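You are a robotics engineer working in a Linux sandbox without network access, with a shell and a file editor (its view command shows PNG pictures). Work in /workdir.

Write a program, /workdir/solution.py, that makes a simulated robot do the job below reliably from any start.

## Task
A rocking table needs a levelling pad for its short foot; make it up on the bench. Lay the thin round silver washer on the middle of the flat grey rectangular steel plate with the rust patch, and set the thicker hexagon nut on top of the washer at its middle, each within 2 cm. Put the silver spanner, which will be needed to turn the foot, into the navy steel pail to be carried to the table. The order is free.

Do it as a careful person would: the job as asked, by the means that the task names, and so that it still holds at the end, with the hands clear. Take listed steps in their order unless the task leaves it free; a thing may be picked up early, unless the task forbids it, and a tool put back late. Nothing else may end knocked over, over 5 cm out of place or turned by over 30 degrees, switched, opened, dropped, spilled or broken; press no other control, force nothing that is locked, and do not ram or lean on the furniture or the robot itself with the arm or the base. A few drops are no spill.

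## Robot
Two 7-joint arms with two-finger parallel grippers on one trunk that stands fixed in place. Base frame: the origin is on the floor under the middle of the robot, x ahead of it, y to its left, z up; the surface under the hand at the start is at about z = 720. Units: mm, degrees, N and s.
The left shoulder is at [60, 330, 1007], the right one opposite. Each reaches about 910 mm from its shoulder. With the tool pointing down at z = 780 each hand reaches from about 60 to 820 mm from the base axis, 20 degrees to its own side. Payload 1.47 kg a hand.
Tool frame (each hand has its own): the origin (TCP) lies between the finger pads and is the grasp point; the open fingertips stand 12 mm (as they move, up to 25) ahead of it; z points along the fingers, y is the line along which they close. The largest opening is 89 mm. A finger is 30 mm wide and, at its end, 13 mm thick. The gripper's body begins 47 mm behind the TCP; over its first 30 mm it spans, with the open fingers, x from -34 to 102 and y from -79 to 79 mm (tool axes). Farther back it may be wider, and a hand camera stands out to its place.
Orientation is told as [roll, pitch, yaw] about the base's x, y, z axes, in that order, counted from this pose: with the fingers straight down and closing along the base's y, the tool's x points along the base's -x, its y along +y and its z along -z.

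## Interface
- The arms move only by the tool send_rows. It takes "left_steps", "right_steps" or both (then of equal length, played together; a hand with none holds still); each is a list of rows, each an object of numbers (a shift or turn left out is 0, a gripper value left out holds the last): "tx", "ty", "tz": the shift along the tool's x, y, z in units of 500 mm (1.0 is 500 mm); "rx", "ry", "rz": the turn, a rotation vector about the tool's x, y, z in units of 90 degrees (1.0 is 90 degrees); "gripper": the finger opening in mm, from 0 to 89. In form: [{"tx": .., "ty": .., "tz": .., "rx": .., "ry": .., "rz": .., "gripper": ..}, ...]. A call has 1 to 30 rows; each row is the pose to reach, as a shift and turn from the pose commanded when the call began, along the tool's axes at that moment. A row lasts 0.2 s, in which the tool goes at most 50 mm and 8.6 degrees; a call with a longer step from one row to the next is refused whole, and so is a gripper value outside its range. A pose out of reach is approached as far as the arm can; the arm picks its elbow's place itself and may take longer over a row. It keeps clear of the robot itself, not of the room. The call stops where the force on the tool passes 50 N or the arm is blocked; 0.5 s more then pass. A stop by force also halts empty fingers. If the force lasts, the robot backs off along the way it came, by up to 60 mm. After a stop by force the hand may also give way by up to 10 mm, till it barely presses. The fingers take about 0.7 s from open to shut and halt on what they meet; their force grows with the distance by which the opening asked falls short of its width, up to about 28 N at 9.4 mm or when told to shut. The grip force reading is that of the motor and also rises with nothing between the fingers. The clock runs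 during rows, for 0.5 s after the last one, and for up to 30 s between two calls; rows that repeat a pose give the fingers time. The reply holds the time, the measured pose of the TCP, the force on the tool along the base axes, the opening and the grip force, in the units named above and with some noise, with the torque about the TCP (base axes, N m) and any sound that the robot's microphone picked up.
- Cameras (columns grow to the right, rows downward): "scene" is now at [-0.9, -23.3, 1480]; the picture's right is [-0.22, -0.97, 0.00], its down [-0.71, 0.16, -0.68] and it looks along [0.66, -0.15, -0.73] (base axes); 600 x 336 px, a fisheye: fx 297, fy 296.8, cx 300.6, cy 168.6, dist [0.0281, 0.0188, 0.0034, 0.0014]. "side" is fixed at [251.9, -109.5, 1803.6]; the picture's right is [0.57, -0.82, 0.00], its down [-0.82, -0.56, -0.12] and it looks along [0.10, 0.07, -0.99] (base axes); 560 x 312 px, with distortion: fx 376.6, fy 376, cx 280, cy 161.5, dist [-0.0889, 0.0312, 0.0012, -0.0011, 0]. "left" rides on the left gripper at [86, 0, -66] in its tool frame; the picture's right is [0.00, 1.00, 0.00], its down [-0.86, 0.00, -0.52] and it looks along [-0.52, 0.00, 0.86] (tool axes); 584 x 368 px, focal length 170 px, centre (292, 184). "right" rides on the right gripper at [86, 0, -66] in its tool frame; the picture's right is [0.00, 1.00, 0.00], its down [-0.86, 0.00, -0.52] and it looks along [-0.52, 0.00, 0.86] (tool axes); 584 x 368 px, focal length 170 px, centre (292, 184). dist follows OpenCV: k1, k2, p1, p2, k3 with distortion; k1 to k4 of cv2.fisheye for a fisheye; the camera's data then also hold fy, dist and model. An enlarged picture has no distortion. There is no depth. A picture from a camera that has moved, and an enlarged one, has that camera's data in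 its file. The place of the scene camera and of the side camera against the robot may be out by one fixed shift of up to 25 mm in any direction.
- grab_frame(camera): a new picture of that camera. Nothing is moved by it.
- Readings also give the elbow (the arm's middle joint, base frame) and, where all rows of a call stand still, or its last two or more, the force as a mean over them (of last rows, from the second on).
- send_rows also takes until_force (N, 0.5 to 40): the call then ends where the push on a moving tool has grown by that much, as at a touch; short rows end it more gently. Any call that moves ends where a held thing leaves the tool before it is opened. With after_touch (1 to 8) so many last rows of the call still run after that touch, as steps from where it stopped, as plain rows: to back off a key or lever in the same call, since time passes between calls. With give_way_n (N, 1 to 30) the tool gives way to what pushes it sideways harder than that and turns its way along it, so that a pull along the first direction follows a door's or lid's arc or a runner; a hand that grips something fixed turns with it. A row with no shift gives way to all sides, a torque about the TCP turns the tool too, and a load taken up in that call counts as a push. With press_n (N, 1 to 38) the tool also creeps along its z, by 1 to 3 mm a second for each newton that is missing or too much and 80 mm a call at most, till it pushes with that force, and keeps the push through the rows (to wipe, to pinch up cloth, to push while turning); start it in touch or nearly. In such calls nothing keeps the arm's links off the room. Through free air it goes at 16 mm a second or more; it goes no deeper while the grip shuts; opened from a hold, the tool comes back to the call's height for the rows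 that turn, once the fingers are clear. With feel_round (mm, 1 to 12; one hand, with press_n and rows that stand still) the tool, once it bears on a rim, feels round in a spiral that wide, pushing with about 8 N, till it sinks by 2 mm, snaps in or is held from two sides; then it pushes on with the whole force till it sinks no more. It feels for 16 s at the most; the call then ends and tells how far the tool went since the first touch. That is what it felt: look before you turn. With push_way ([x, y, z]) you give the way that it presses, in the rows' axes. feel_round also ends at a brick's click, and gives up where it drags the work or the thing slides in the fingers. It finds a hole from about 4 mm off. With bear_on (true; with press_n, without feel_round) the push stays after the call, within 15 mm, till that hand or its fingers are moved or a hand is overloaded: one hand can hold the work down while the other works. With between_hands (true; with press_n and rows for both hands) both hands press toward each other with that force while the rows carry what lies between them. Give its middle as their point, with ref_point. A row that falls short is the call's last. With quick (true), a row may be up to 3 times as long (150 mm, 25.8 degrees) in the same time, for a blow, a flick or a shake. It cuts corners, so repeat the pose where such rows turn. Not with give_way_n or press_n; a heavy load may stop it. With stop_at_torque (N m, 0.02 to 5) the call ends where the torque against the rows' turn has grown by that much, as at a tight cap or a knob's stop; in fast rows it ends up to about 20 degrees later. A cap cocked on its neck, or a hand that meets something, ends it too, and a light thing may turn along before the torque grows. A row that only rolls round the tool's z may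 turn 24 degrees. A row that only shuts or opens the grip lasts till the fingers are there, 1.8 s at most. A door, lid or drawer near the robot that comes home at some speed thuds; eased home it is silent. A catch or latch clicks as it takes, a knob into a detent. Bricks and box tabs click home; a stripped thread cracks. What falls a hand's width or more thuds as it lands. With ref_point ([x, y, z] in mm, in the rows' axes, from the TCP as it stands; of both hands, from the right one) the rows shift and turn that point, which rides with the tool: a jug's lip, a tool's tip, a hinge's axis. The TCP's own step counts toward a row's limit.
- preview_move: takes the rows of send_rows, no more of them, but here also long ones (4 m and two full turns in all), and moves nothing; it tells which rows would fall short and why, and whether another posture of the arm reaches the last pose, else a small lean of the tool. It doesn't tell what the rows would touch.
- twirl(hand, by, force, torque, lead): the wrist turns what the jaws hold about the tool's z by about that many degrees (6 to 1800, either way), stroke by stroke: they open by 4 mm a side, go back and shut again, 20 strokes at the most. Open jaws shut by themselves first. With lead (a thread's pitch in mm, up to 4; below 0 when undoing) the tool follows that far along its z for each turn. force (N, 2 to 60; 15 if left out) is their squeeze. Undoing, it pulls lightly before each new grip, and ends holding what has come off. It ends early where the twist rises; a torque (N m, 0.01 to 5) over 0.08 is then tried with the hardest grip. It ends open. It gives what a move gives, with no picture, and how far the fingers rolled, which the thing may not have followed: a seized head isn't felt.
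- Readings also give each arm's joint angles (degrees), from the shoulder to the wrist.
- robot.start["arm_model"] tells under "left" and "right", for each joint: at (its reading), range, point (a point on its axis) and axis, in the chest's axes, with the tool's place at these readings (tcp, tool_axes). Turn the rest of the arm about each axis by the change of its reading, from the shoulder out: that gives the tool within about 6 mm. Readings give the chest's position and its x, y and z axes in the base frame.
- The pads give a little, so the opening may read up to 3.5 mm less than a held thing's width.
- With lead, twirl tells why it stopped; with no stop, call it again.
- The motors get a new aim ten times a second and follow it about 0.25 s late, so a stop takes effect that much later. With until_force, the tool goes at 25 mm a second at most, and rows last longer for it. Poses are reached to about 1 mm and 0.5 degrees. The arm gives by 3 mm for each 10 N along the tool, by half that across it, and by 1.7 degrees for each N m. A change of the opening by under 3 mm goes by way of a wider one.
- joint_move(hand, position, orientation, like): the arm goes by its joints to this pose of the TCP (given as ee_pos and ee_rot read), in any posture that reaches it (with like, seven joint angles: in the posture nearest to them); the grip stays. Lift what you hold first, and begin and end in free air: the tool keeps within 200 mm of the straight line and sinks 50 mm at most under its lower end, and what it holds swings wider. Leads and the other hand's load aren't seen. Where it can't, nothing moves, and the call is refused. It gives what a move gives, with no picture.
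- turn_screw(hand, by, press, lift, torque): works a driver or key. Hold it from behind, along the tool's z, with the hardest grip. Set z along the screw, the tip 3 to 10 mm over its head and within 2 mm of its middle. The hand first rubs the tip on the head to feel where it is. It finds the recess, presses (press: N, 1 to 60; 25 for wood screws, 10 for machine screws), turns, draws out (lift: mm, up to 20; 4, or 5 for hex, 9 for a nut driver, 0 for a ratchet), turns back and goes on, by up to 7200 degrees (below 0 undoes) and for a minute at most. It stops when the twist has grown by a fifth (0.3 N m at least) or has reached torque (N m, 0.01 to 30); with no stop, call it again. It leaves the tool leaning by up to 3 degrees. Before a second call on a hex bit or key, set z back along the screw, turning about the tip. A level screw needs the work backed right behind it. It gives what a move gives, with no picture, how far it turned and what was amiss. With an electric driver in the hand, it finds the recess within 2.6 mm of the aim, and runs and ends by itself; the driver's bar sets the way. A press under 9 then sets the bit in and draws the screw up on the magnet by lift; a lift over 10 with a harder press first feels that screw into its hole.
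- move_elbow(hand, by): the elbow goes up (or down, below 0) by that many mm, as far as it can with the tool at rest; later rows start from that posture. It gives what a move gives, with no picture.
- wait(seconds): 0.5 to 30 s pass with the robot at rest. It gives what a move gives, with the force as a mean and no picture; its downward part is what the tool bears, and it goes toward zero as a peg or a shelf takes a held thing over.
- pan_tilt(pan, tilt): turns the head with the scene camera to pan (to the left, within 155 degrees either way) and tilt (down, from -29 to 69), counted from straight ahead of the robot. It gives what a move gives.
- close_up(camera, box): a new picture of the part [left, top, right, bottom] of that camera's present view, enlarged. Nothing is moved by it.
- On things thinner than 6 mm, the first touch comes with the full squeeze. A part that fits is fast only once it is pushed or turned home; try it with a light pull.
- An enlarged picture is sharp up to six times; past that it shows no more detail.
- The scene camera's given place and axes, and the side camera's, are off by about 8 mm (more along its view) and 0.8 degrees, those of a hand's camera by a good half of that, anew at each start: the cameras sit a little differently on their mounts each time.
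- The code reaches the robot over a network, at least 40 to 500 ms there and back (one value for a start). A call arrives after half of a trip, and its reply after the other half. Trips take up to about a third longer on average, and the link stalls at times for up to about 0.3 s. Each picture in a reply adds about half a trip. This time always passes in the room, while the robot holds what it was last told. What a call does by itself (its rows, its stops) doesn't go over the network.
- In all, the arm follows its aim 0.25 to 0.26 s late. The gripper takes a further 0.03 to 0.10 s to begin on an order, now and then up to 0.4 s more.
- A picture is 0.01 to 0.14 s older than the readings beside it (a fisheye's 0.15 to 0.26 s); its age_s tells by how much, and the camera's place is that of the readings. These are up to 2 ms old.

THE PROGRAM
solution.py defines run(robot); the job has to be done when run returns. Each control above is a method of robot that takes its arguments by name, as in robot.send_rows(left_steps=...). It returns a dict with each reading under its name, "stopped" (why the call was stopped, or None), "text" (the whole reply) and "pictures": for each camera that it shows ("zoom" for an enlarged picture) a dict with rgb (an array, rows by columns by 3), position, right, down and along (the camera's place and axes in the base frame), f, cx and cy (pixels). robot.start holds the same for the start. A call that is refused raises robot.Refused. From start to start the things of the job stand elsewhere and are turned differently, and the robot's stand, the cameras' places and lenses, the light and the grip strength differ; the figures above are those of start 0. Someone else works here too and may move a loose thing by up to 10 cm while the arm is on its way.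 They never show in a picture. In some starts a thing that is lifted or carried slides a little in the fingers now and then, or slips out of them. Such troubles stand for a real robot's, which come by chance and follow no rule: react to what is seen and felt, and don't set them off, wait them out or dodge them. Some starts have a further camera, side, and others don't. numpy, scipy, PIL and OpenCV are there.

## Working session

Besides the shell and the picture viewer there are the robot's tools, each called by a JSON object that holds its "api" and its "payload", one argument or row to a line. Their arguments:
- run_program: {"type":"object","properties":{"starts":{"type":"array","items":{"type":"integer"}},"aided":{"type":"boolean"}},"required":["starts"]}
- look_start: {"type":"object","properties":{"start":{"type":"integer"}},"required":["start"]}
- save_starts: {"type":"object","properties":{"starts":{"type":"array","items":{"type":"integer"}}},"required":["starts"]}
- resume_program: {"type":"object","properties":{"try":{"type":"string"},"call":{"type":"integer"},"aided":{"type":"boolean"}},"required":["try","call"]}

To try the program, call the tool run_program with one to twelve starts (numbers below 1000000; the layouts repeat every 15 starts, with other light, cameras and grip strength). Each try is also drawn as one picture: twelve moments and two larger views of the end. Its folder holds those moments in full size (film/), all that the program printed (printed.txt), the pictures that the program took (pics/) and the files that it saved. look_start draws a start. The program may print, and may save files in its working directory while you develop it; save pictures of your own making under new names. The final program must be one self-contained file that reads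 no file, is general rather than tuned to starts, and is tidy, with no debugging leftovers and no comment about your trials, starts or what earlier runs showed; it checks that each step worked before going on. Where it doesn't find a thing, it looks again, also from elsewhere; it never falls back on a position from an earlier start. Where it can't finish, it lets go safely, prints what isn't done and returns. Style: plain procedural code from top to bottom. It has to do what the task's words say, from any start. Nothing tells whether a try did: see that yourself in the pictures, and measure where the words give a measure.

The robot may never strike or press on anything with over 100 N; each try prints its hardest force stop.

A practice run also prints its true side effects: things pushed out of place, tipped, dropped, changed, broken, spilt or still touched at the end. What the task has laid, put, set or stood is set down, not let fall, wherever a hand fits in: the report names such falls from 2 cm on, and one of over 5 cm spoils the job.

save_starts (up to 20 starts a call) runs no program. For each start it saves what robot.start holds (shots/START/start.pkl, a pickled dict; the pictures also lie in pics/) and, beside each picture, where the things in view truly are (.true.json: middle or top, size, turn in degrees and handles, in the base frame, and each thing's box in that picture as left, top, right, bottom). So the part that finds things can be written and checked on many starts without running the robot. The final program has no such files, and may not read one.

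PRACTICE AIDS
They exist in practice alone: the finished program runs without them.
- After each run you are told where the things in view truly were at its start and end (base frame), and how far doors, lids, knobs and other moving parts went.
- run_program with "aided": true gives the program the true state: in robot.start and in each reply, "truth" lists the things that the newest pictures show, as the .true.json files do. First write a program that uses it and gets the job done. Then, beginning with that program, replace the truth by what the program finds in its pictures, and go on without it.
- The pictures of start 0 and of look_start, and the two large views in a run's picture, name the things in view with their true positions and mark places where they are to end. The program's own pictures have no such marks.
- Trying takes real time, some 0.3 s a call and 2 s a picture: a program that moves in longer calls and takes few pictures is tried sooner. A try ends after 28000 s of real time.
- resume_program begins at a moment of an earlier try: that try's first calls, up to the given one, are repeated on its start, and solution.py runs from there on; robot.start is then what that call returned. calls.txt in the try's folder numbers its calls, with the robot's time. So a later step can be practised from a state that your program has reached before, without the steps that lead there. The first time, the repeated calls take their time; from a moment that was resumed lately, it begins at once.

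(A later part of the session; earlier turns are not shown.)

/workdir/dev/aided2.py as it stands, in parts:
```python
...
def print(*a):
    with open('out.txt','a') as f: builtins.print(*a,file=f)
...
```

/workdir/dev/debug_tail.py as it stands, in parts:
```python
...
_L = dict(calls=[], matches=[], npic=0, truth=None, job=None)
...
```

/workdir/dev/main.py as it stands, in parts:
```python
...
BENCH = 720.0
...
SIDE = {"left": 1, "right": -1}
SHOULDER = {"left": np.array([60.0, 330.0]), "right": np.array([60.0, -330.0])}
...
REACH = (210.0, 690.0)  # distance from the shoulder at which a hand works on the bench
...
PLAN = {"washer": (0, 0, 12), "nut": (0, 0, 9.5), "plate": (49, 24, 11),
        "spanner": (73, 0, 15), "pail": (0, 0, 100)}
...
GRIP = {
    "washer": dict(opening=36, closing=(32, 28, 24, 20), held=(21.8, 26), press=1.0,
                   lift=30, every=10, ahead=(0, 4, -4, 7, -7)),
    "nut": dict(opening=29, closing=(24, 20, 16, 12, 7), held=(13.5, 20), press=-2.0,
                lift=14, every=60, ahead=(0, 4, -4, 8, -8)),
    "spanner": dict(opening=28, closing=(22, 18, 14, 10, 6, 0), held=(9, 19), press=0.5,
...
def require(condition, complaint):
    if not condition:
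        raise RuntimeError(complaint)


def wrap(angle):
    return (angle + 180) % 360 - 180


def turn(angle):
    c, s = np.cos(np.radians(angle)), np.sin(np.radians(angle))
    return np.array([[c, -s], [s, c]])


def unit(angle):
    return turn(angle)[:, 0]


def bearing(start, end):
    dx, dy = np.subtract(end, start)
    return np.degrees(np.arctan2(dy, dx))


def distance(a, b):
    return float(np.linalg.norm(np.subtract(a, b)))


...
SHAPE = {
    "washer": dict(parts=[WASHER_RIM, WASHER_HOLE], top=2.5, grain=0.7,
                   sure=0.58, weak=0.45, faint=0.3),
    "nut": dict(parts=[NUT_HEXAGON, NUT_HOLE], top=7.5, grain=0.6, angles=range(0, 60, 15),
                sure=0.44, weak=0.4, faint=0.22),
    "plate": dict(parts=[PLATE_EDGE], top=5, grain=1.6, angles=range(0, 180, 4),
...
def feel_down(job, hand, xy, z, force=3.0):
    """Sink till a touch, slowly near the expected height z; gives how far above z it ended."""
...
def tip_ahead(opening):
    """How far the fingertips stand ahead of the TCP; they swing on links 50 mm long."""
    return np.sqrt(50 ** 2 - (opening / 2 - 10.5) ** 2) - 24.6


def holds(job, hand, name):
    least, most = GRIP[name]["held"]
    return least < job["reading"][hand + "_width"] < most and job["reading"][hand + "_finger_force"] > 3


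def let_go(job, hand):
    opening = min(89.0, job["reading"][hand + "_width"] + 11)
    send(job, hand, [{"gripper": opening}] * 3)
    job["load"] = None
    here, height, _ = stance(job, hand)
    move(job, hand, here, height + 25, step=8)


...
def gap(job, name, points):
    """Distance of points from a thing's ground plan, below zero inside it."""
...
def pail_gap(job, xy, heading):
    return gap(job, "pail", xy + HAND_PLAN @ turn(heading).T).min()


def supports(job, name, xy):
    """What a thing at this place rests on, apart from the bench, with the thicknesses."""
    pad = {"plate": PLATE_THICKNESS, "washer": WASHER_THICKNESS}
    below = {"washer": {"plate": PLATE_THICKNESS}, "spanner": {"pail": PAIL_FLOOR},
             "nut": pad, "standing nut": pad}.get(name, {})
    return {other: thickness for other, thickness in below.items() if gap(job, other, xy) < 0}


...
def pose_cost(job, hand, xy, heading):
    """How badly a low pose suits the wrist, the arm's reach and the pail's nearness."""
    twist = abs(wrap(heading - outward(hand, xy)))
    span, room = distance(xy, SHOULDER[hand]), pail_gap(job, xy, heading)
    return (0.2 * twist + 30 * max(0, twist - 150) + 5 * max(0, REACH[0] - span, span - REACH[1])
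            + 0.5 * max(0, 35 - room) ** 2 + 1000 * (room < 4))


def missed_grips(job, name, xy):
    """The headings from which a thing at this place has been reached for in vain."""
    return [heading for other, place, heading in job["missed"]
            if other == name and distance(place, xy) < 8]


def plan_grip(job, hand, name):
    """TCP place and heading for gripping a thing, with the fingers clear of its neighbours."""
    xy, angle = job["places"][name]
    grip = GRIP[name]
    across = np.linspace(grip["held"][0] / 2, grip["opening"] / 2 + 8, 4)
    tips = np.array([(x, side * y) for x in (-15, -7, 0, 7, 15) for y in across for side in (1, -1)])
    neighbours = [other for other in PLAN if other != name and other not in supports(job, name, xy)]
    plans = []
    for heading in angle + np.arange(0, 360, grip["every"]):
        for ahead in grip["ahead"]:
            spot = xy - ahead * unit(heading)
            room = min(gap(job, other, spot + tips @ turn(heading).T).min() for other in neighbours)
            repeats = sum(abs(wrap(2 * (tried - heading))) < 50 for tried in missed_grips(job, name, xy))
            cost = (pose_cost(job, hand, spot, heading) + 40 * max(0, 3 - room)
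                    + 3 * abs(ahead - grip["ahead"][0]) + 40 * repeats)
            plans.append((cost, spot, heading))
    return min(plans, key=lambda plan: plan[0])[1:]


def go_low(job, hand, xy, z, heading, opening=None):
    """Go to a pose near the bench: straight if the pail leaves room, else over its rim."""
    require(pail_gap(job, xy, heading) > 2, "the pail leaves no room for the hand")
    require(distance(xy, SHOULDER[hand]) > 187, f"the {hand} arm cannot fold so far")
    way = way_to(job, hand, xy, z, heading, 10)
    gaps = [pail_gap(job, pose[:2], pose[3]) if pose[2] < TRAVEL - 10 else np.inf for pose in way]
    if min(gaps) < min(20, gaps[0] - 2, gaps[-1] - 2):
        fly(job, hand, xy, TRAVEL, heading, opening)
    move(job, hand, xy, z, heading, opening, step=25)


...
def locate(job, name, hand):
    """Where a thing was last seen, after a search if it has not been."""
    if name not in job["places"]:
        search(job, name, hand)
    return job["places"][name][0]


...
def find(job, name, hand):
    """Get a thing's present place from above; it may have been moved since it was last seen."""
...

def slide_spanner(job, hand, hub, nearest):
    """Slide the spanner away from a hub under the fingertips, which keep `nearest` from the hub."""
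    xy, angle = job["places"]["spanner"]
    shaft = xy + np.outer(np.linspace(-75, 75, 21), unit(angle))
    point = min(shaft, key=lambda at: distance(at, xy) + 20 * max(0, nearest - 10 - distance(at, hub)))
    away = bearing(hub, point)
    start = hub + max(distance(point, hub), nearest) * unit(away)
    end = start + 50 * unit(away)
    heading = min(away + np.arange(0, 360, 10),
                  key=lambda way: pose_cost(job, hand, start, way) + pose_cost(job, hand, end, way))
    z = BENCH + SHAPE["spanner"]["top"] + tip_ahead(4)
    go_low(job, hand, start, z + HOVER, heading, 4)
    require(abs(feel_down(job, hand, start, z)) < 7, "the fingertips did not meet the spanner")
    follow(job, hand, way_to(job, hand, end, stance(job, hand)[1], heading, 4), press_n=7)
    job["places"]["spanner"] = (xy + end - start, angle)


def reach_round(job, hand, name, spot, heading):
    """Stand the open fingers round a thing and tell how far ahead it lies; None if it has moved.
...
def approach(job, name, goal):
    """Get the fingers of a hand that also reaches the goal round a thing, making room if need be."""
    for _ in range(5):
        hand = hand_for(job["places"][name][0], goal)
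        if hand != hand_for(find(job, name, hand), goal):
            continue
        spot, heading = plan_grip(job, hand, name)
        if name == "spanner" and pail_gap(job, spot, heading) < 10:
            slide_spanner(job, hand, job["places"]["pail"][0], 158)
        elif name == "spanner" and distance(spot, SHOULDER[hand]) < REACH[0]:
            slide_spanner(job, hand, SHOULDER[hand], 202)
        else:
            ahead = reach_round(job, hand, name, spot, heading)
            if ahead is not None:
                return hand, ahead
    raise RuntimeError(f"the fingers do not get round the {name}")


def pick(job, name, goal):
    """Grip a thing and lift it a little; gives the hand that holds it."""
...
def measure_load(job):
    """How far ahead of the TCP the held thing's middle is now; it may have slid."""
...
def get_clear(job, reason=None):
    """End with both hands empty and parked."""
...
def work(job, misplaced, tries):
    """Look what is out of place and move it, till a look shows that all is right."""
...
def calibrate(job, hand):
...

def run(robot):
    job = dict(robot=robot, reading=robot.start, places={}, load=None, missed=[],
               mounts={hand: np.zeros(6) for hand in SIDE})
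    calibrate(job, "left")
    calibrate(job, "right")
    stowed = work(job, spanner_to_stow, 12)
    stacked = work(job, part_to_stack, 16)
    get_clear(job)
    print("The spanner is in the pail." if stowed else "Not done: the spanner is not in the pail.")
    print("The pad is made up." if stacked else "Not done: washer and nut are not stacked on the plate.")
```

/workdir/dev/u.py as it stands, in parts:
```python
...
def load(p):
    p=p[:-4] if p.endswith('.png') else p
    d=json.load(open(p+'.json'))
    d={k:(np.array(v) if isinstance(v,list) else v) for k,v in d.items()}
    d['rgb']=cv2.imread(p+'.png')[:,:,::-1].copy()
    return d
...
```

View /tmp/m511.png

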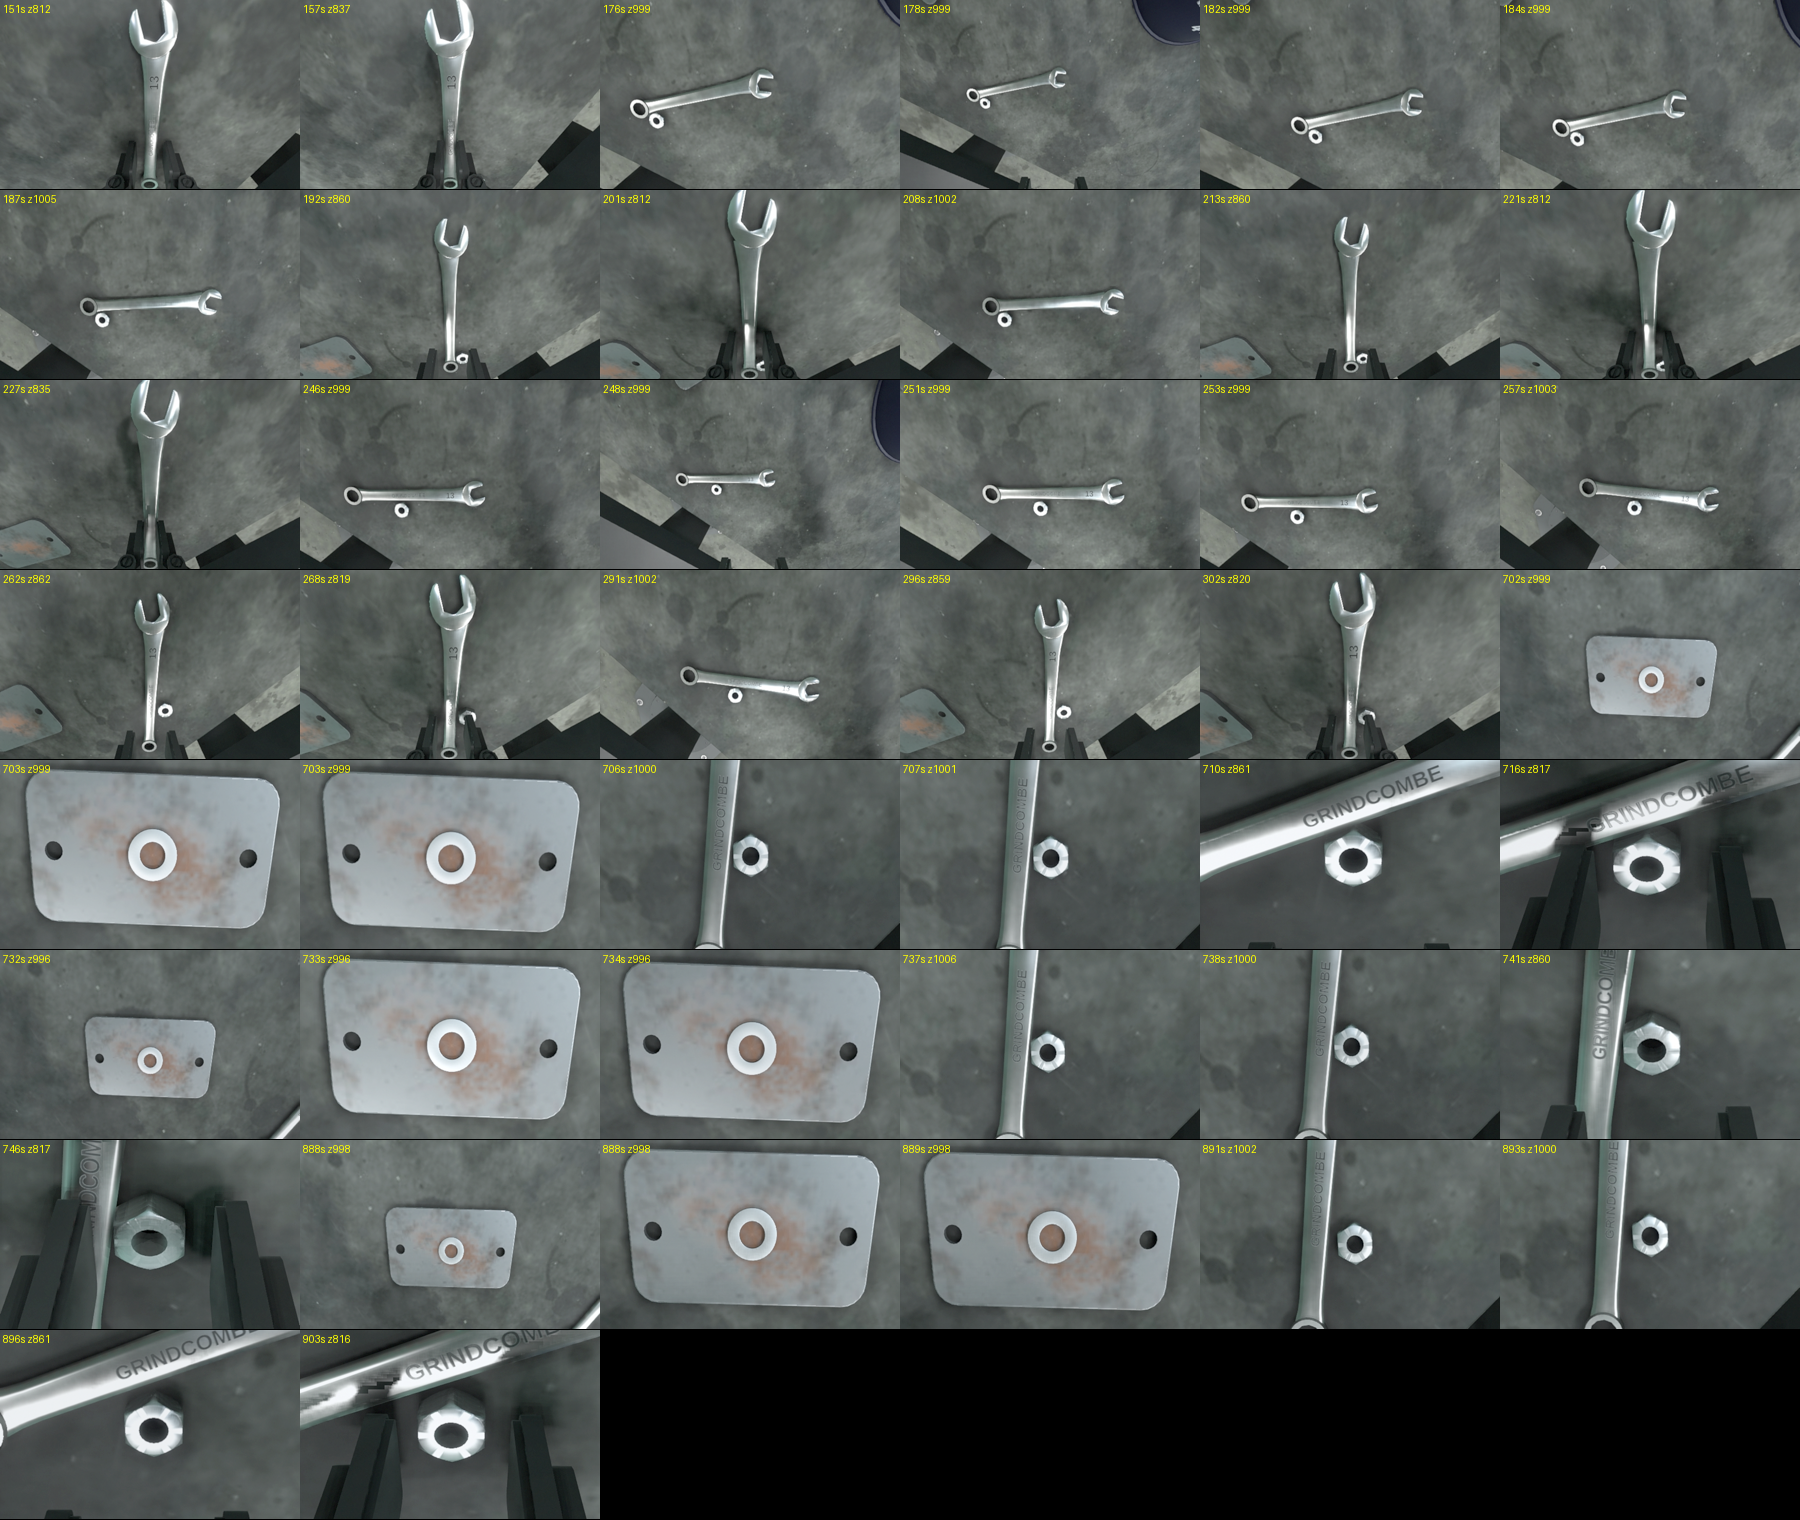

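```bash
cd /workdir; python3 - <<'E'
import pickle,numpy as np,glob,collections,sys
sys.path.insert(0,'dev');import main as M
for p in sorted(glob.glob('runs/0[234]*/debug.pkl')):
    try: L=pickle.load(open(p,'rb'))
    except Exception: continue
    C=L['calls']
    A=[m for m in L['matches'] if m['name']=='spanner' and 'seen_from_above' in m['stack'] and m['result'][0]>0.6]
    for i,c in enumerate(C):
        if c['stack'][:3]==['send','pick','stow_spanner']:
            h='left' if 'left_steps' in c['opts'] else 'right'
            if c[h+'_width']<9: continue
            for k,d in enumerate(C[i+1:]):
                if d['call']!='send_rows': continue
                if d[h+'_width']<9 or d['stopped'] and 'left the tool' in d['stopped']:
                    a=[m for m in A if m['ncall']<=i][-1]['result'];b=[m for m in A if m['ncall']>i+k]
                    if b:
                        b=b[0]['result'];print(p[5:-10],'z',round(d[h+'_ee_pos'][2]),'from',a[1].round(),round(a[2]),'moved (along, aside)',((b[1]-a[1])@M.turn(a[2])).round(),'turn',round(M.wrap(b[2]-a[2])))
                    break
                if 'let_go' in d['stack'][:2]: break
E
```

```text
026_start39 z 769 from [418. -26.] 169 moved (along, aside) [ 0. -0.] turn 1
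026_start42 z 871 from [ 299. -204.] 70 moved (along, aside) [-6.  6.] turn -3
026_start42 z 770 from [ 291. -207.] 68 moved (along, aside) [-2.  1.] turn 1
030_start109 z 1014 from [ 384. -310.] 262 moved (along, aside) [  3. -10.] turn 22
030_start109 z 995 from [ 373. -312.] 284 moved (along, aside) [-1.  4.] turn -4
030_start20 z 908 from [410. -89.] 304 moved (along, aside) [-25.   2.] turn -1
030_start200 z 895 from [ 373. -231.] 303 moved (along, aside) [-20.   3.] turn -1
044_start402 z 894 from [ 297. -205.] 71 moved (along, aside) [-1. -0.] turn 3
044_start402 z 770 from [ 297. -206.] 73 moved (along, aside) [-1.  0.] turn 2
044_start402 z 865 from [ 296. -207.] 75 moved (along, aside) [ -5. -13.] turn 22
044_start403 z 1016 from [325. -40.] 108 moved (along, aside) [-5. -0.] turn 5
044_start403 z 771 from [327. -45.] 112 moved (along, aside) [-0.  2.] turn 1
044_start403 z 769 from [325. -46.] 113 moved (along, aside) [ 1. -1.] turn 0
044_start407 z 880 from [ 328. -261.] 350 moved (along, aside) [-11.   4.] turn -1
044_start407 z 900 from [ 318. -255.] 348 moved (along, aside) [-22.  -6.] turn 5
```

```bash
cd /workdir; python3 - <<'E'
p='/workdir/dev/main.py';s=open(p).read()
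def rep(old,new):
    global s
    assert s.count(old)==1,old; s=s.replace(old,new)
a=s.index('def plan_grip(');b=s.index('def go_low(')
s=s[:a]+'''def finger_room(job, name, spot, heading, opening):
    """Of a thing's neighbours, the nearest to the fingertips as they shut, as distance and name."""
    across = np.linspace(min(GRIP[name]["held"][0], opening) / 2, opening / 2 + 10, 4)
    tips = np.array([(x, side * y) for x in (-15, -7, 0, 7, 15) for y in across for side in (1, -1)])
    beneath = supports(job, name, job["places"][name][0])
    return min((gap(job, other, spot + tips @ turn(heading).T).min(), other)
               for other in PLAN if other != name and other not in beneath)


def plan_grip(job, hand, name):
    """TCP place and heading for gripping a thing, with the fingers clear of its neighbours."""
    xy, angle = job["places"][name]
    grip, plans = GRIP[name], []
    for heading in angle + np.arange(0, 360, grip["every"]):
        for ahead in grip["ahead"]:
            spot = xy - ahead * unit(heading)
            room, _ = finger_room(job, name, spot, heading, grip["opening"])
            repeats = sum(abs(wrap(2 * (tried - heading))) < 50 for tried in missed_grips(job, name, xy))
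            cost = (pose_cost(job, hand, spot, heading) + 40 * max(0, 3 - room)
                    + 3 * abs(ahead - grip["ahead"][0]) + 40 * repeats)
            plans.append((cost, spot, heading))
    return min(plans, key=lambda plan: plan[0])[1:]


def plan_slide(job, hand, spot, heading):
    """Where to press on the spanner and which way to slide it, if this grip lacks room; else None.

    After misses a neighbour gets a wider berth, as it may not lie quite where it was seen.
    """
    xy, angle = job["places"]["spanner"]
    room, neighbour = finger_room(job, "spanner", spot, heading, GRIP["spanner"]["opening"])
    if pail_gap(job, spot, heading) < 10:
        hub, nearest = job["places"]["pail"][0], 158
    elif distance(spot, SHOULDER[hand]) < REACH[0]:
        hub, nearest = SHOULDER[hand], 202
    elif neighbour != "pail" and room < 3 + 15 * len(missed_grips(job, "spanner", xy)):
        away = max(angle + 90, angle - 90, key=lambda way: gap(job, neighbour, spot + 20 * unit(way)))
        return xy + 15 * unit(angle) + 10 * unit(away), away
    else:
        return None
    shaft = xy + np.outer(np.linspace(-75, 75, 21), unit(angle))
    point = min(shaft, key=lambda at: distance(at, xy) + 20 * max(0, nearest - 10 - distance(at, hub)))
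    away = bearing(hub, point)
    return hub + max(distance(point, hub), nearest) * unit(away), away


'''+s[b:]
a=s.index('def slide_spanner(');b=s.index('    z = BENCH + SHAPE["spanner"]["top"] + tip_ahead(4)')
s=s[:a]+'''def slide_spanner(job, hand, start, away):
    """Slide the spanner a little way over the bench, under the tips of the shut fingers."""
    xy, angle = job["places"]["spanner"]
    end = start + 50 * unit(away)
    heading = min(away + np.arange(0, 360, 10),
                  key=lambda way: pose_cost(job, hand, start, way) + pose_cost(job, hand, end, way)
                  + 40 * max(0, 3 - finger_room(job, "spanner", start, way, 4)[0]))
'''+s[b:]
rep('''        if name == "spanner" and pail_gap(job, spot, heading) < 10:
            slide_spanner(job, hand, job["places"]["pail"][0], 158)
        elif name == "spanner" and distance(spot, SHOULDER[hand]) < REACH[0]:
            slide_spanner(job, hand, SHOULDER[hand], 202)
        else:
            ahead = reach_round(job, hand, name, spot, heading)
            if ahead is not None:
                return hand, ahead
''','''        slide = plan_slide(job, hand, spot, heading) if name == "spanner" else None
        if slide:
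            slide_spanner(job, hand, *slide)
            continue
        ahead = reach_round(job, hand, name, spot, heading)
        if ahead is not None:
            return hand, ahead
''')
rep('''def run(robot):''','''def survey(job):
    """Note where the parts of the pad lie, so that the fingers keep off them."""
    for name in ("plate", "nut", "washer"):
        try:
            locate(job, name, "left")
        except (RuntimeError, LookupError, job["robot"].Refused) as trouble:
            get_clear(job, trouble)


def run(robot):''')
rep('''    calibrate(job, "right")
''','''    calibrate(job, "right")
    survey(job)
''')
open(p,'w').write(s)
E
cat > dev/scen_crowd.py <<'E'


from_lay = [(351,204),(399,180),(401,227),(370,352),(435,169),(412,233),(356,198),(334,109),(397,240),(376,130),(425,214),(264,133),(348,286),(326,254),(324,125)]
def run(robot):
    job = dict(robot=robot, reading=robot.start, places={}, load=None, missed=[], mounts={hand: np.zeros(6) for hand in SIDE})
    calibrate(job, "left"); calibrate(job, "right"); survey(job)
    T = {t["name"]: t for t in robot.start["truth"]}
    k = int(np.argmin([distance(T["washer"]["centre"][:2], l) for l in from_lay]))
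    locate(job, "pail", "right"); locate(job, "spanner", "right")
    # neighbour, where it is to lie in the spanner's frame, spanner angle (None: along the plate), error put on its noted place
    other, along, aside, angle, stale = {
        0: ("nut", -28, -17, -60, 0), 1: ("nut", -22, -17, -55, 0), 2: ("nut", -4, -17, -80, 0), 4: ("nut", -45, 18, -70, 0),
        5: ("washer", -28, -20, -60, 0), 6: ("nut", -28, 0, -70, 0), 7: ("plate", -28, 43, None, 0), 8: ("plate", -10, 46, None, 0),
        9: ("nut", -28, -17, -70, 30), 10: ("plate", -75, 0, -100, 0), 13: ("nut", 5, 1, -40, 0), 14: ("washer", -28, 0, -50, 0)}[k]
    for _ in range(5):
        try:
            hub = find(job, other, "left")
            if angle is None:
                angle = min(job["places"]["plate"][1] + np.array([0, 180]), key=lambda a: abs(wrap(a + 40)))
            xy = hub - turn(angle) @ [along, aside]
            hand = pick(job, "spanner", xy)
            spot = xy - measure_load(job) * unit(angle)
            z = BENCH + job["load"]["hang"]
            go_low(job, hand, spot, z + 25, angle)
            feel_down(job, hand, spot, z)
            require(holds(job, hand, "spanner"), "slipped")
            job["places"]["spanner"] = (xy, angle); let_go(job, hand)
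            break
        except RuntimeError as e:
            get_clear(job, "staging: " + str(e))
    get_clear(job); job["missed"].clear()
    job["places"][other] = (hub + stale * unit(angle - 90), job["places"][other][1])
    find(job, "spanner", "right")
    print("staged", other, ((hub - job["places"]["spanner"][0]) @ turn(job["places"]["spanner"][1])).round(), "at", job["reading"]["time"])
    n = len(_L["calls"])
    print(work(job, spanner_to_stow, 12), job["reading"]["time"], "slides", sum("press_n" in c["opts"] for c in _L["calls"][n:]))
    print(work(job, part_to_stack, 16)); get_clear(job)
E
cat dev/main.py dev/scen_crowd.py dev/debug_tail.py > solution.py; python3 -c "import ast;ast.parse(open('solution.py').read())"
```

```text
(no output)
```

{"api": "run_program", "payload": {
  "starts": [0,1,2,4,5,6,7,8,9,10,13,14],
  "aided": true
}}

```text
start 0: the program ran to its end; ended at 759 s after 426 calls; force stops 0; side effects: clamp nut tipped; picture: runs/046_start0/film.png
truly, at the start (base frame, mm): washer middle [351.0, 204.0, 721.0], turned 10.0 degrees; steel hanger plate middle [388.0, 15.0, 722.0], turned -35.0 degrees; nut middle [278.0, 15.0, 724.0], turned 176.0 degrees; spanner middle [302.0, -127.0, 724.0], turned 8.0 degrees; navy steel pail middle [620.0, -181.0, 795.0], turned -7.0 degrees
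truly, at the end (base frame, mm): washer middle [396.0, 21.0, 726.0], turned 10.0 degrees; steel hanger plate middle [397.0, 22.0, 722.0], turned -42.0 degrees; nut middle [151.0, -29.0, 54.0], turned -94.0 degrees; spanner middle [619.0, -179.0, 728.0], turned 16.0 degrees; navy steel pail middle [620.0, -181.0, 795.0], turned -7.0 degrees
staged nut [-28. -15.] at 148.2
At 242 s: the fingers do not get round the spanner.
At 306 s: the fingers did not get hold of the spanner.
True 387.7 slides 8
At 754 s: the nut is nowhere to be seen.
False

start 1: the program ran to its end; ended at 339 s after 191 calls; force stops 0; side effects: none; picture: runs/046_start1/film.png
truly, at the start (base frame, mm): washer middle [399.0, 180.0, 721.0], turned -7.0 degrees; steel hanger plate middle [475.0, 127.0, 722.0], turned -118.0 degrees; nut middle [339.0, -17.0, 724.0], turned 22.0 degrees; spanner middle [385.0, -204.0, 724.0], turned -79.0 degrees; navy steel pail middle [659.0, -185.0, 795.0], turned -72.0 degrees
truly, at the end (base frame, mm): washer middle [474.0, 127.0, 726.0], turned -6.0 degrees; steel hanger plate middle [475.0, 127.0, 722.0], turned -118.0 degrees; nut middle [474.0, 127.0, 732.0], turned 22.0 degrees; spanner middle [659.0, -184.0, 728.0], turned 14.0 degrees; navy steel pail middle [659.0, -185.0, 795.0], turned -72.0 degrees
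staged nut [-22. -18.] at 193.7
True 265.3 slides 1
The washer is 1 mm off the plate's middle, the nut 0 mm off the washer's.
True

start 2: the program ran to its end; ended at 588 s after 284 calls; force stops 0; side effects: none; picture: runs/046_start2/film.png
truly, at the start (base frame, mm): washer middle [401.0, 227.0, 721.0], turned 73.0 degrees; steel hanger plate middle [479.0, 123.0, 722.0], turned 176.0 degrees; nut middle [368.0, 63.0, 724.0], turned 15.0 degrees; spanner middle [328.0, -261.0, 724.0], turned -11.0 degrees; navy steel pail middle [433.0, -81.0, 795.0], turned -165.0 degrees; chrome heat shield middle [625.0, 235.0, 728.0], turned -76.0 degrees
truly, at the end (base frame, mm): washer middle [479.0, 121.0, 726.0], turned 75.0 degrees; steel hanger plate middle [479.0, 123.0, 722.0], turned 176.0 degrees; nut middle [479.0, 121.0, 732.0], turned -45.0 degrees; spanner middle [433.0, -81.0, 728.0], turned 35.0 degrees; navy steel pail middle [433.0, -81.0, 795.0], turned -165.0 degrees; chrome heat shield middle [625.0, 235.0, 728.0], turned -76.0 degrees
At 219 s: staging: the pail leaves no room for the hand.
At 265 s: staging: the pail leaves no room for the hand.
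At 347 s: staging: the pail leaves no room for the hand.
At 394 s: staging: the pail leaves no room for the hand.
At 443 s: staging: the right hand stopped in row 4 (right hand): the held thing left the tool; the commanded pose is now the measured one.
staged nut [-40. 292.] at 452.1
True 505.3 slides 0
The washer is 2 mm off the plate's middle, the nut 0 mm off the washer's.
True

start 4: the program ran to its end; ended at 352 s after 163 calls; force stops 0; side effects: none; picture: runs/046_start4/film.png
truly, at the start (base frame, mm): washer middle [435.0, 169.0, 721.0], turned 175.0 degrees; steel hanger plate middle [539.0, 84.0, 722.0], turned 21.0 degrees; nut middle [336.0, 71.0, 724.0], turned 77.0 degrees; spanner middle [384.0, -310.0, 724.0], turned -99.0 degrees; navy steel pail middle [545.0, -163.0, 795.0], turned 80.0 degrees
truly, at the end (base frame, mm): washer middle [538.0, 84.0, 726.0], turned 175.0 degrees; steel hanger plate middle [539.0, 84.0, 722.0], turned 21.0 degrees; nut middle [541.0, 82.0, 732.0], turned 78.0 degrees; spanner middle [544.0, -162.0, 728.0], turned 20.0 degrees; navy steel pail middle [545.0, -163.0, 795.0], turned 80.0 degrees
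staged nut [-44.  21.] at 180.4
True 261.9 slides 1
The washer is 0 mm off the plate's middle, the nut 3 mm off the washer's.
True

start 5: the program ran to its end; ended at 526 s after 259 calls; force stops 0; side effects: none; picture: runs/046_start5/film.png
truly, at the start (base frame, mm): washer middle [412.0, 233.0, 721.0], turned 16.0 degrees; steel hanger plate middle [466.0, 84.0, 722.0], turned -19.0 degrees; nut middle [306.0, 116.0, 724.0], turned -172.0 degrees; spanner middle [355.0, -145.0, 724.0], turned -56.0 degrees; navy steel pail middle [602.0, -156.0, 795.0], turned -20.0 degrees
truly, at the end (base frame, mm): washer middle [465.0, 84.0, 726.0], turned 16.0 degrees; steel hanger plate middle [466.0, 84.0, 722.0], turned -19.0 degrees; nut middle [464.0, 83.0, 732.0], turned -171.0 degrees; spanner middle [604.0, -157.0, 728.0], turned 17.0 degrees; navy steel pail middle [602.0, -156.0, 795.0], turned -20.0 degrees
staged washer [-28. -23.] at 159.1
At 187 s: the right hand fell short of its aim.
While getting clear: the right hand fell short of its aim.
While getting clear: the right hand fell short of its aim.
While getting clear: the right hand fell short of its aim.
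At 198 s: the right hand fell short of its aim.
While getting clear: the right hand fell short of its aim.
At 241 s: the right hand fell short of its aim.
While getting clear: the right hand fell short of its aim.
While getting clear: the right hand fell short of its aim.
While getting clear: the right hand fell short of its aim.
At 251 s: the right hand fell short of its aim.
While getting clear: the right hand fell short of its aim.
While getting clear: the right hand fell short of its aim.
While getting clear: the right hand fell short of its aim.
At 309 s: the right hand stopped in row 7 (right hand): the held thing left the tool; the commanded pose is now the measured one.
True 444.0 slides 5
The washer is 1 mm off the plate's middle, the nut 2 mm off the washer's.
True

start 6: the program ran to its end; ended at 343 s after 176 calls; force stops 0; side effects: none; picture: runs/046_start6/film.png
truly, at the start (base frame, mm): washer middle [356.0, 198.0, 721.0], turned 72.0 degrees; steel hanger plate middle [410.0, 126.0, 722.0], turned 6.0 degrees; nut middle [306.0, 32.0, 724.0], turned 53.0 degrees; spanner middle [305.0, -196.0, 724.0], turned 178.0 degrees; navy steel pail middle [602.0, -133.0, 795.0], turned -145.0 degrees
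truly, at the end (base frame, mm): washer middle [409.0, 125.0, 726.0], turned 72.0 degrees; steel hanger plate middle [410.0, 126.0, 722.0], turned 6.0 degrees; nut middle [412.0, 125.0, 732.0], turned 52.0 degrees; spanner middle [602.0, -131.0, 728.0], turned 21.0 degrees; navy steel pail middle [602.0, -133.0, 795.0], turned -145.0 degrees; chrome heat shield middle [625.0, 285.0, 728.0], turned -76.0 degrees
staged nut [-27.  -1.] at 197.7
True 269.5 slides 1
The washer is 1 mm off the plate's middle, the nut 2 mm off the washer's.
True

start 7: the program ran to its end; ended at 378 s after 178 calls; force stops 0; side effects: none; picture: runs/046_start7/film.png
truly, at the start (base frame, mm): washer middle [334.0, 109.0, 721.0], turned 126.0 degrees; steel hanger plate middle [389.0, -17.0, 722.0], turned -97.0 degrees; nut middle [233.0, 56.0, 724.0], turned 122.0 degrees; spanner middle [298.0, -208.0, 724.0], turned 57.0 degrees; navy steel pail middle [616.0, -76.0, 795.0], turned 87.0 degrees; exhaust paint lid middle [625.0, 105.0, 722.0], turned -90.0 degrees; chrome heat shield middle [625.0, 235.0, 728.0], turned -76.0 degrees
truly, at the end (base frame, mm): washer middle [389.0, -19.0, 726.0], turned 126.0 degrees; steel hanger plate middle [389.0, -17.0, 722.0], turned -97.0 degrees; nut middle [391.0, -17.0, 732.0], turned 122.0 degrees; spanner middle [617.0, -75.0, 728.0], turned 26.0 degrees; navy steel pail middle [616.0, -76.0, 795.0], turned 87.0 degrees; chrome heat shield middle [625.0, 235.0, 728.0], turned -76.0 degrees
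At 153 s: staging: the right hand stopped in row 4 (right hand): the held thing left the tool; the commanded pose is now the measured one.
staged plate [-26.  44.] at 210.8
True 290.1 slides 1
The washer is 1 mm off the plate's middle, the nut 2 mm off the washer's.
True

start 8: the program ran to its end; ended at 332 s after 188 calls; force stops 0; side effects: none; picture: runs/046_start8/film.png
truly, at the start (base frame, mm): washer middle [397.0, 240.0, 721.0], turned -24.0 degrees; steel hanger plate middle [471.0, 35.0, 722.0], turned 50.0 degrees; nut middle [258.0, 90.0, 724.0], turned 105.0 degrees; spanner middle [296.0, -140.0, 724.0], turned 150.0 degrees; navy steel pail middle [644.0, -184.0, 795.0], turned -84.0 degrees
truly, at the end (base frame, mm): washer middle [472.0, 34.0, 726.0], turned -25.0 degrees; steel hanger plate middle [471.0, 35.0, 722.0], turned 50.0 degrees; nut middle [472.0, 36.0, 732.0], turned 105.0 degrees; spanner middle [644.0, -183.0, 728.0], turned 15.0 degrees; navy steel pail middle [644.0, -184.0, 795.0], turned -84.0 degrees; chrome heat shield middle [625.0, 235.0, 728.0], turned -76.0 degrees
staged plate [-8. 48.] at 181.9
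True 257.7 slides 1
The washer is 1 mm off the plate's middle, the nut 2 mm off the washer's.
True

start 9: the program ran to its end; ended at 359 s after 211 calls; force stops 0; side effects: none; picture: runs/046_start9/film.png
truly, at the start (base frame, mm): washer middle [376.0, 130.0, 721.0], turned -64.0 degrees; steel hanger plate middle [530.0, 105.0, 722.0], turned -115.0 degrees; nut middle [345.0, 59.0, 724.0], turned 111.0 degrees; spanner middle [418.0, -26.0, 724.0], turned 169.0 degrees; navy steel pail middle [694.0, -97.0, 795.0], turned -91.0 degrees; chrome heat shield middle [675.0, 235.0, 728.0], turned -76.0 degrees
truly, at the end (base frame, mm): washer middle [530.0, 104.0, 726.0], turned -66.0 degrees; steel hanger plate middle [530.0, 105.0, 722.0], turned -115.0 degrees; nut middle [530.0, 103.0, 732.0], turned 113.0 degrees; spanner middle [694.0, -96.0, 728.0], turned 21.0 degrees; navy steel pail middle [694.0, -97.0, 795.0], turned -91.0 degrees
staged nut [-30. -17.] at 180.6
At 206 s: the fingers did not get hold of the spanner.
True 284.2 slides 1
The washer is 1 mm off the plate's middle, the nut 1 mm off the washer's.
True

start 10: the program ran to its end; ended at 356 s after 207 calls; force stops 0; side effects: none; picture: runs/046_start10/film.png
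truly, at the start (base frame, mm): washer middle [425.0, 214.0, 721.0], turned -136.0 degrees; steel hanger plate middle [559.0, 117.0, 722.0], turned 74.0 degrees; nut middle [390.0, 188.0, 724.0], turned 35.0 degrees; spanner middle [327.0, -167.0, 724.0], turned 157.0 degrees; navy steel pail middle [680.0, -208.0, 795.0], turned -101.0 degrees
truly, at the end (base frame, mm): washer middle [560.0, 116.0, 726.0], turned -137.0 degrees; steel hanger plate middle [559.0, 117.0, 722.0], turned 74.0 degrees; nut middle [561.0, 115.0, 732.0], turned 37.0 degrees; spanner middle [680.0, -208.0, 728.0], turned 12.0 degrees; navy steel pail middle [680.0, -208.0, 795.0], turned -101.0 degrees
staged plate [-75.   1.] at 180.4
True 267.6 slides 2
The washer is 2 mm off the plate's middle, the nut 2 mm off the washer's.
True

start 13: the program ran to its end; ended at 946 s after 495 calls; force stops 0; side effects: none; picture: runs/046_start13/film.png
truly, at the start (base frame, mm): washer middle [326.0, 254.0, 721.0], turned -126.0 degrees; steel hanger plate middle [415.0, 203.0, 722.0], turned 101.0 degrees; nut middle [263.0, 72.0, 724.0], turned 10.0 degrees; spanner middle [325.0, -40.0, 724.0], turned 108.0 degrees; navy steel pail middle [623.0, -205.0, 795.0], turned -7.0 degrees
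truly, at the end (base frame, mm): washer middle [415.0, 201.0, 726.0], turned -131.0 degrees; steel hanger plate middle [415.0, 203.0, 722.0], turned 101.0 degrees; nut middle [263.0, 72.0, 724.0], turned 10.0 degrees; spanner middle [263.0, 78.0, 730.0], turned -39.0 degrees; navy steel pail middle [623.0, -205.0, 795.0], turned -7.0 degrees; chrome heat shield middle [625.0, 235.0, 728.0], turned -76.0 degrees
staged nut [6. 1.] at 184.3
At 219 s: the fingertips did not meet the spanner.
At 242 s: the fingertips did not meet the spanner.
At 266 s: the fingertips did not meet the spanner.
At 292 s: the fingertips did not meet the spanner.
At 317 s: the fingertips did not meet the spanner.
At 343 s: the fingertips did not meet the spanner.
At 367 s: the fingertips did not meet the spanner.
At 390 s: the fingertips did not meet the spanner.
At 415 s: the fingertips did not meet the spanner.
At 439 s: the fingertips did not meet the spanner.
At 463 s: the fingertips did not meet the spanner.
At 489 s: the fingertips did not meet the spanner.
False 498.1 slides 0
At 941 s: the nut is nowhere to be seen.
False

start 14: the program ran to its end; ended at 301 s after 164 calls; force stops 0; side effects: none; picture: runs/046_start14/film.png
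truly, at the start (base frame, mm): washer middle [324.0, 125.0, 721.0], turned -83.0 degrees; steel hanger plate middle [468.0, 63.0, 722.0], turned 85.0 degrees; nut middle [271.0, 47.0, 724.0], turned -64.0 degrees; spanner middle [291.0, -168.0, 724.0], turned 137.0 degrees; navy steel pail middle [521.0, -148.0, 795.0], turned -43.0 degrees
truly, at the end (base frame, mm): washer middle [468.0, 63.0, 726.0], turned -75.0 degrees; steel hanger plate middle [468.0, 63.0, 722.0], turned 85.0 degrees; nut middle [468.0, 60.0, 732.0], turned -34.0 degrees; spanner middle [521.0, -147.0, 728.0], turned 22.0 degrees; navy steel pail middle [521.0, -148.0, 795.0], turned -43.0 degrees; chrome heat shield middle [625.0, 235.0, 728.0], turned -76.0 degrees
staged washer [-28.  -0.] at 151.4
True 230.9 slides 1
The washer is 0 mm off the plate's middle, the nut 2 mm off the washer's.
True
```

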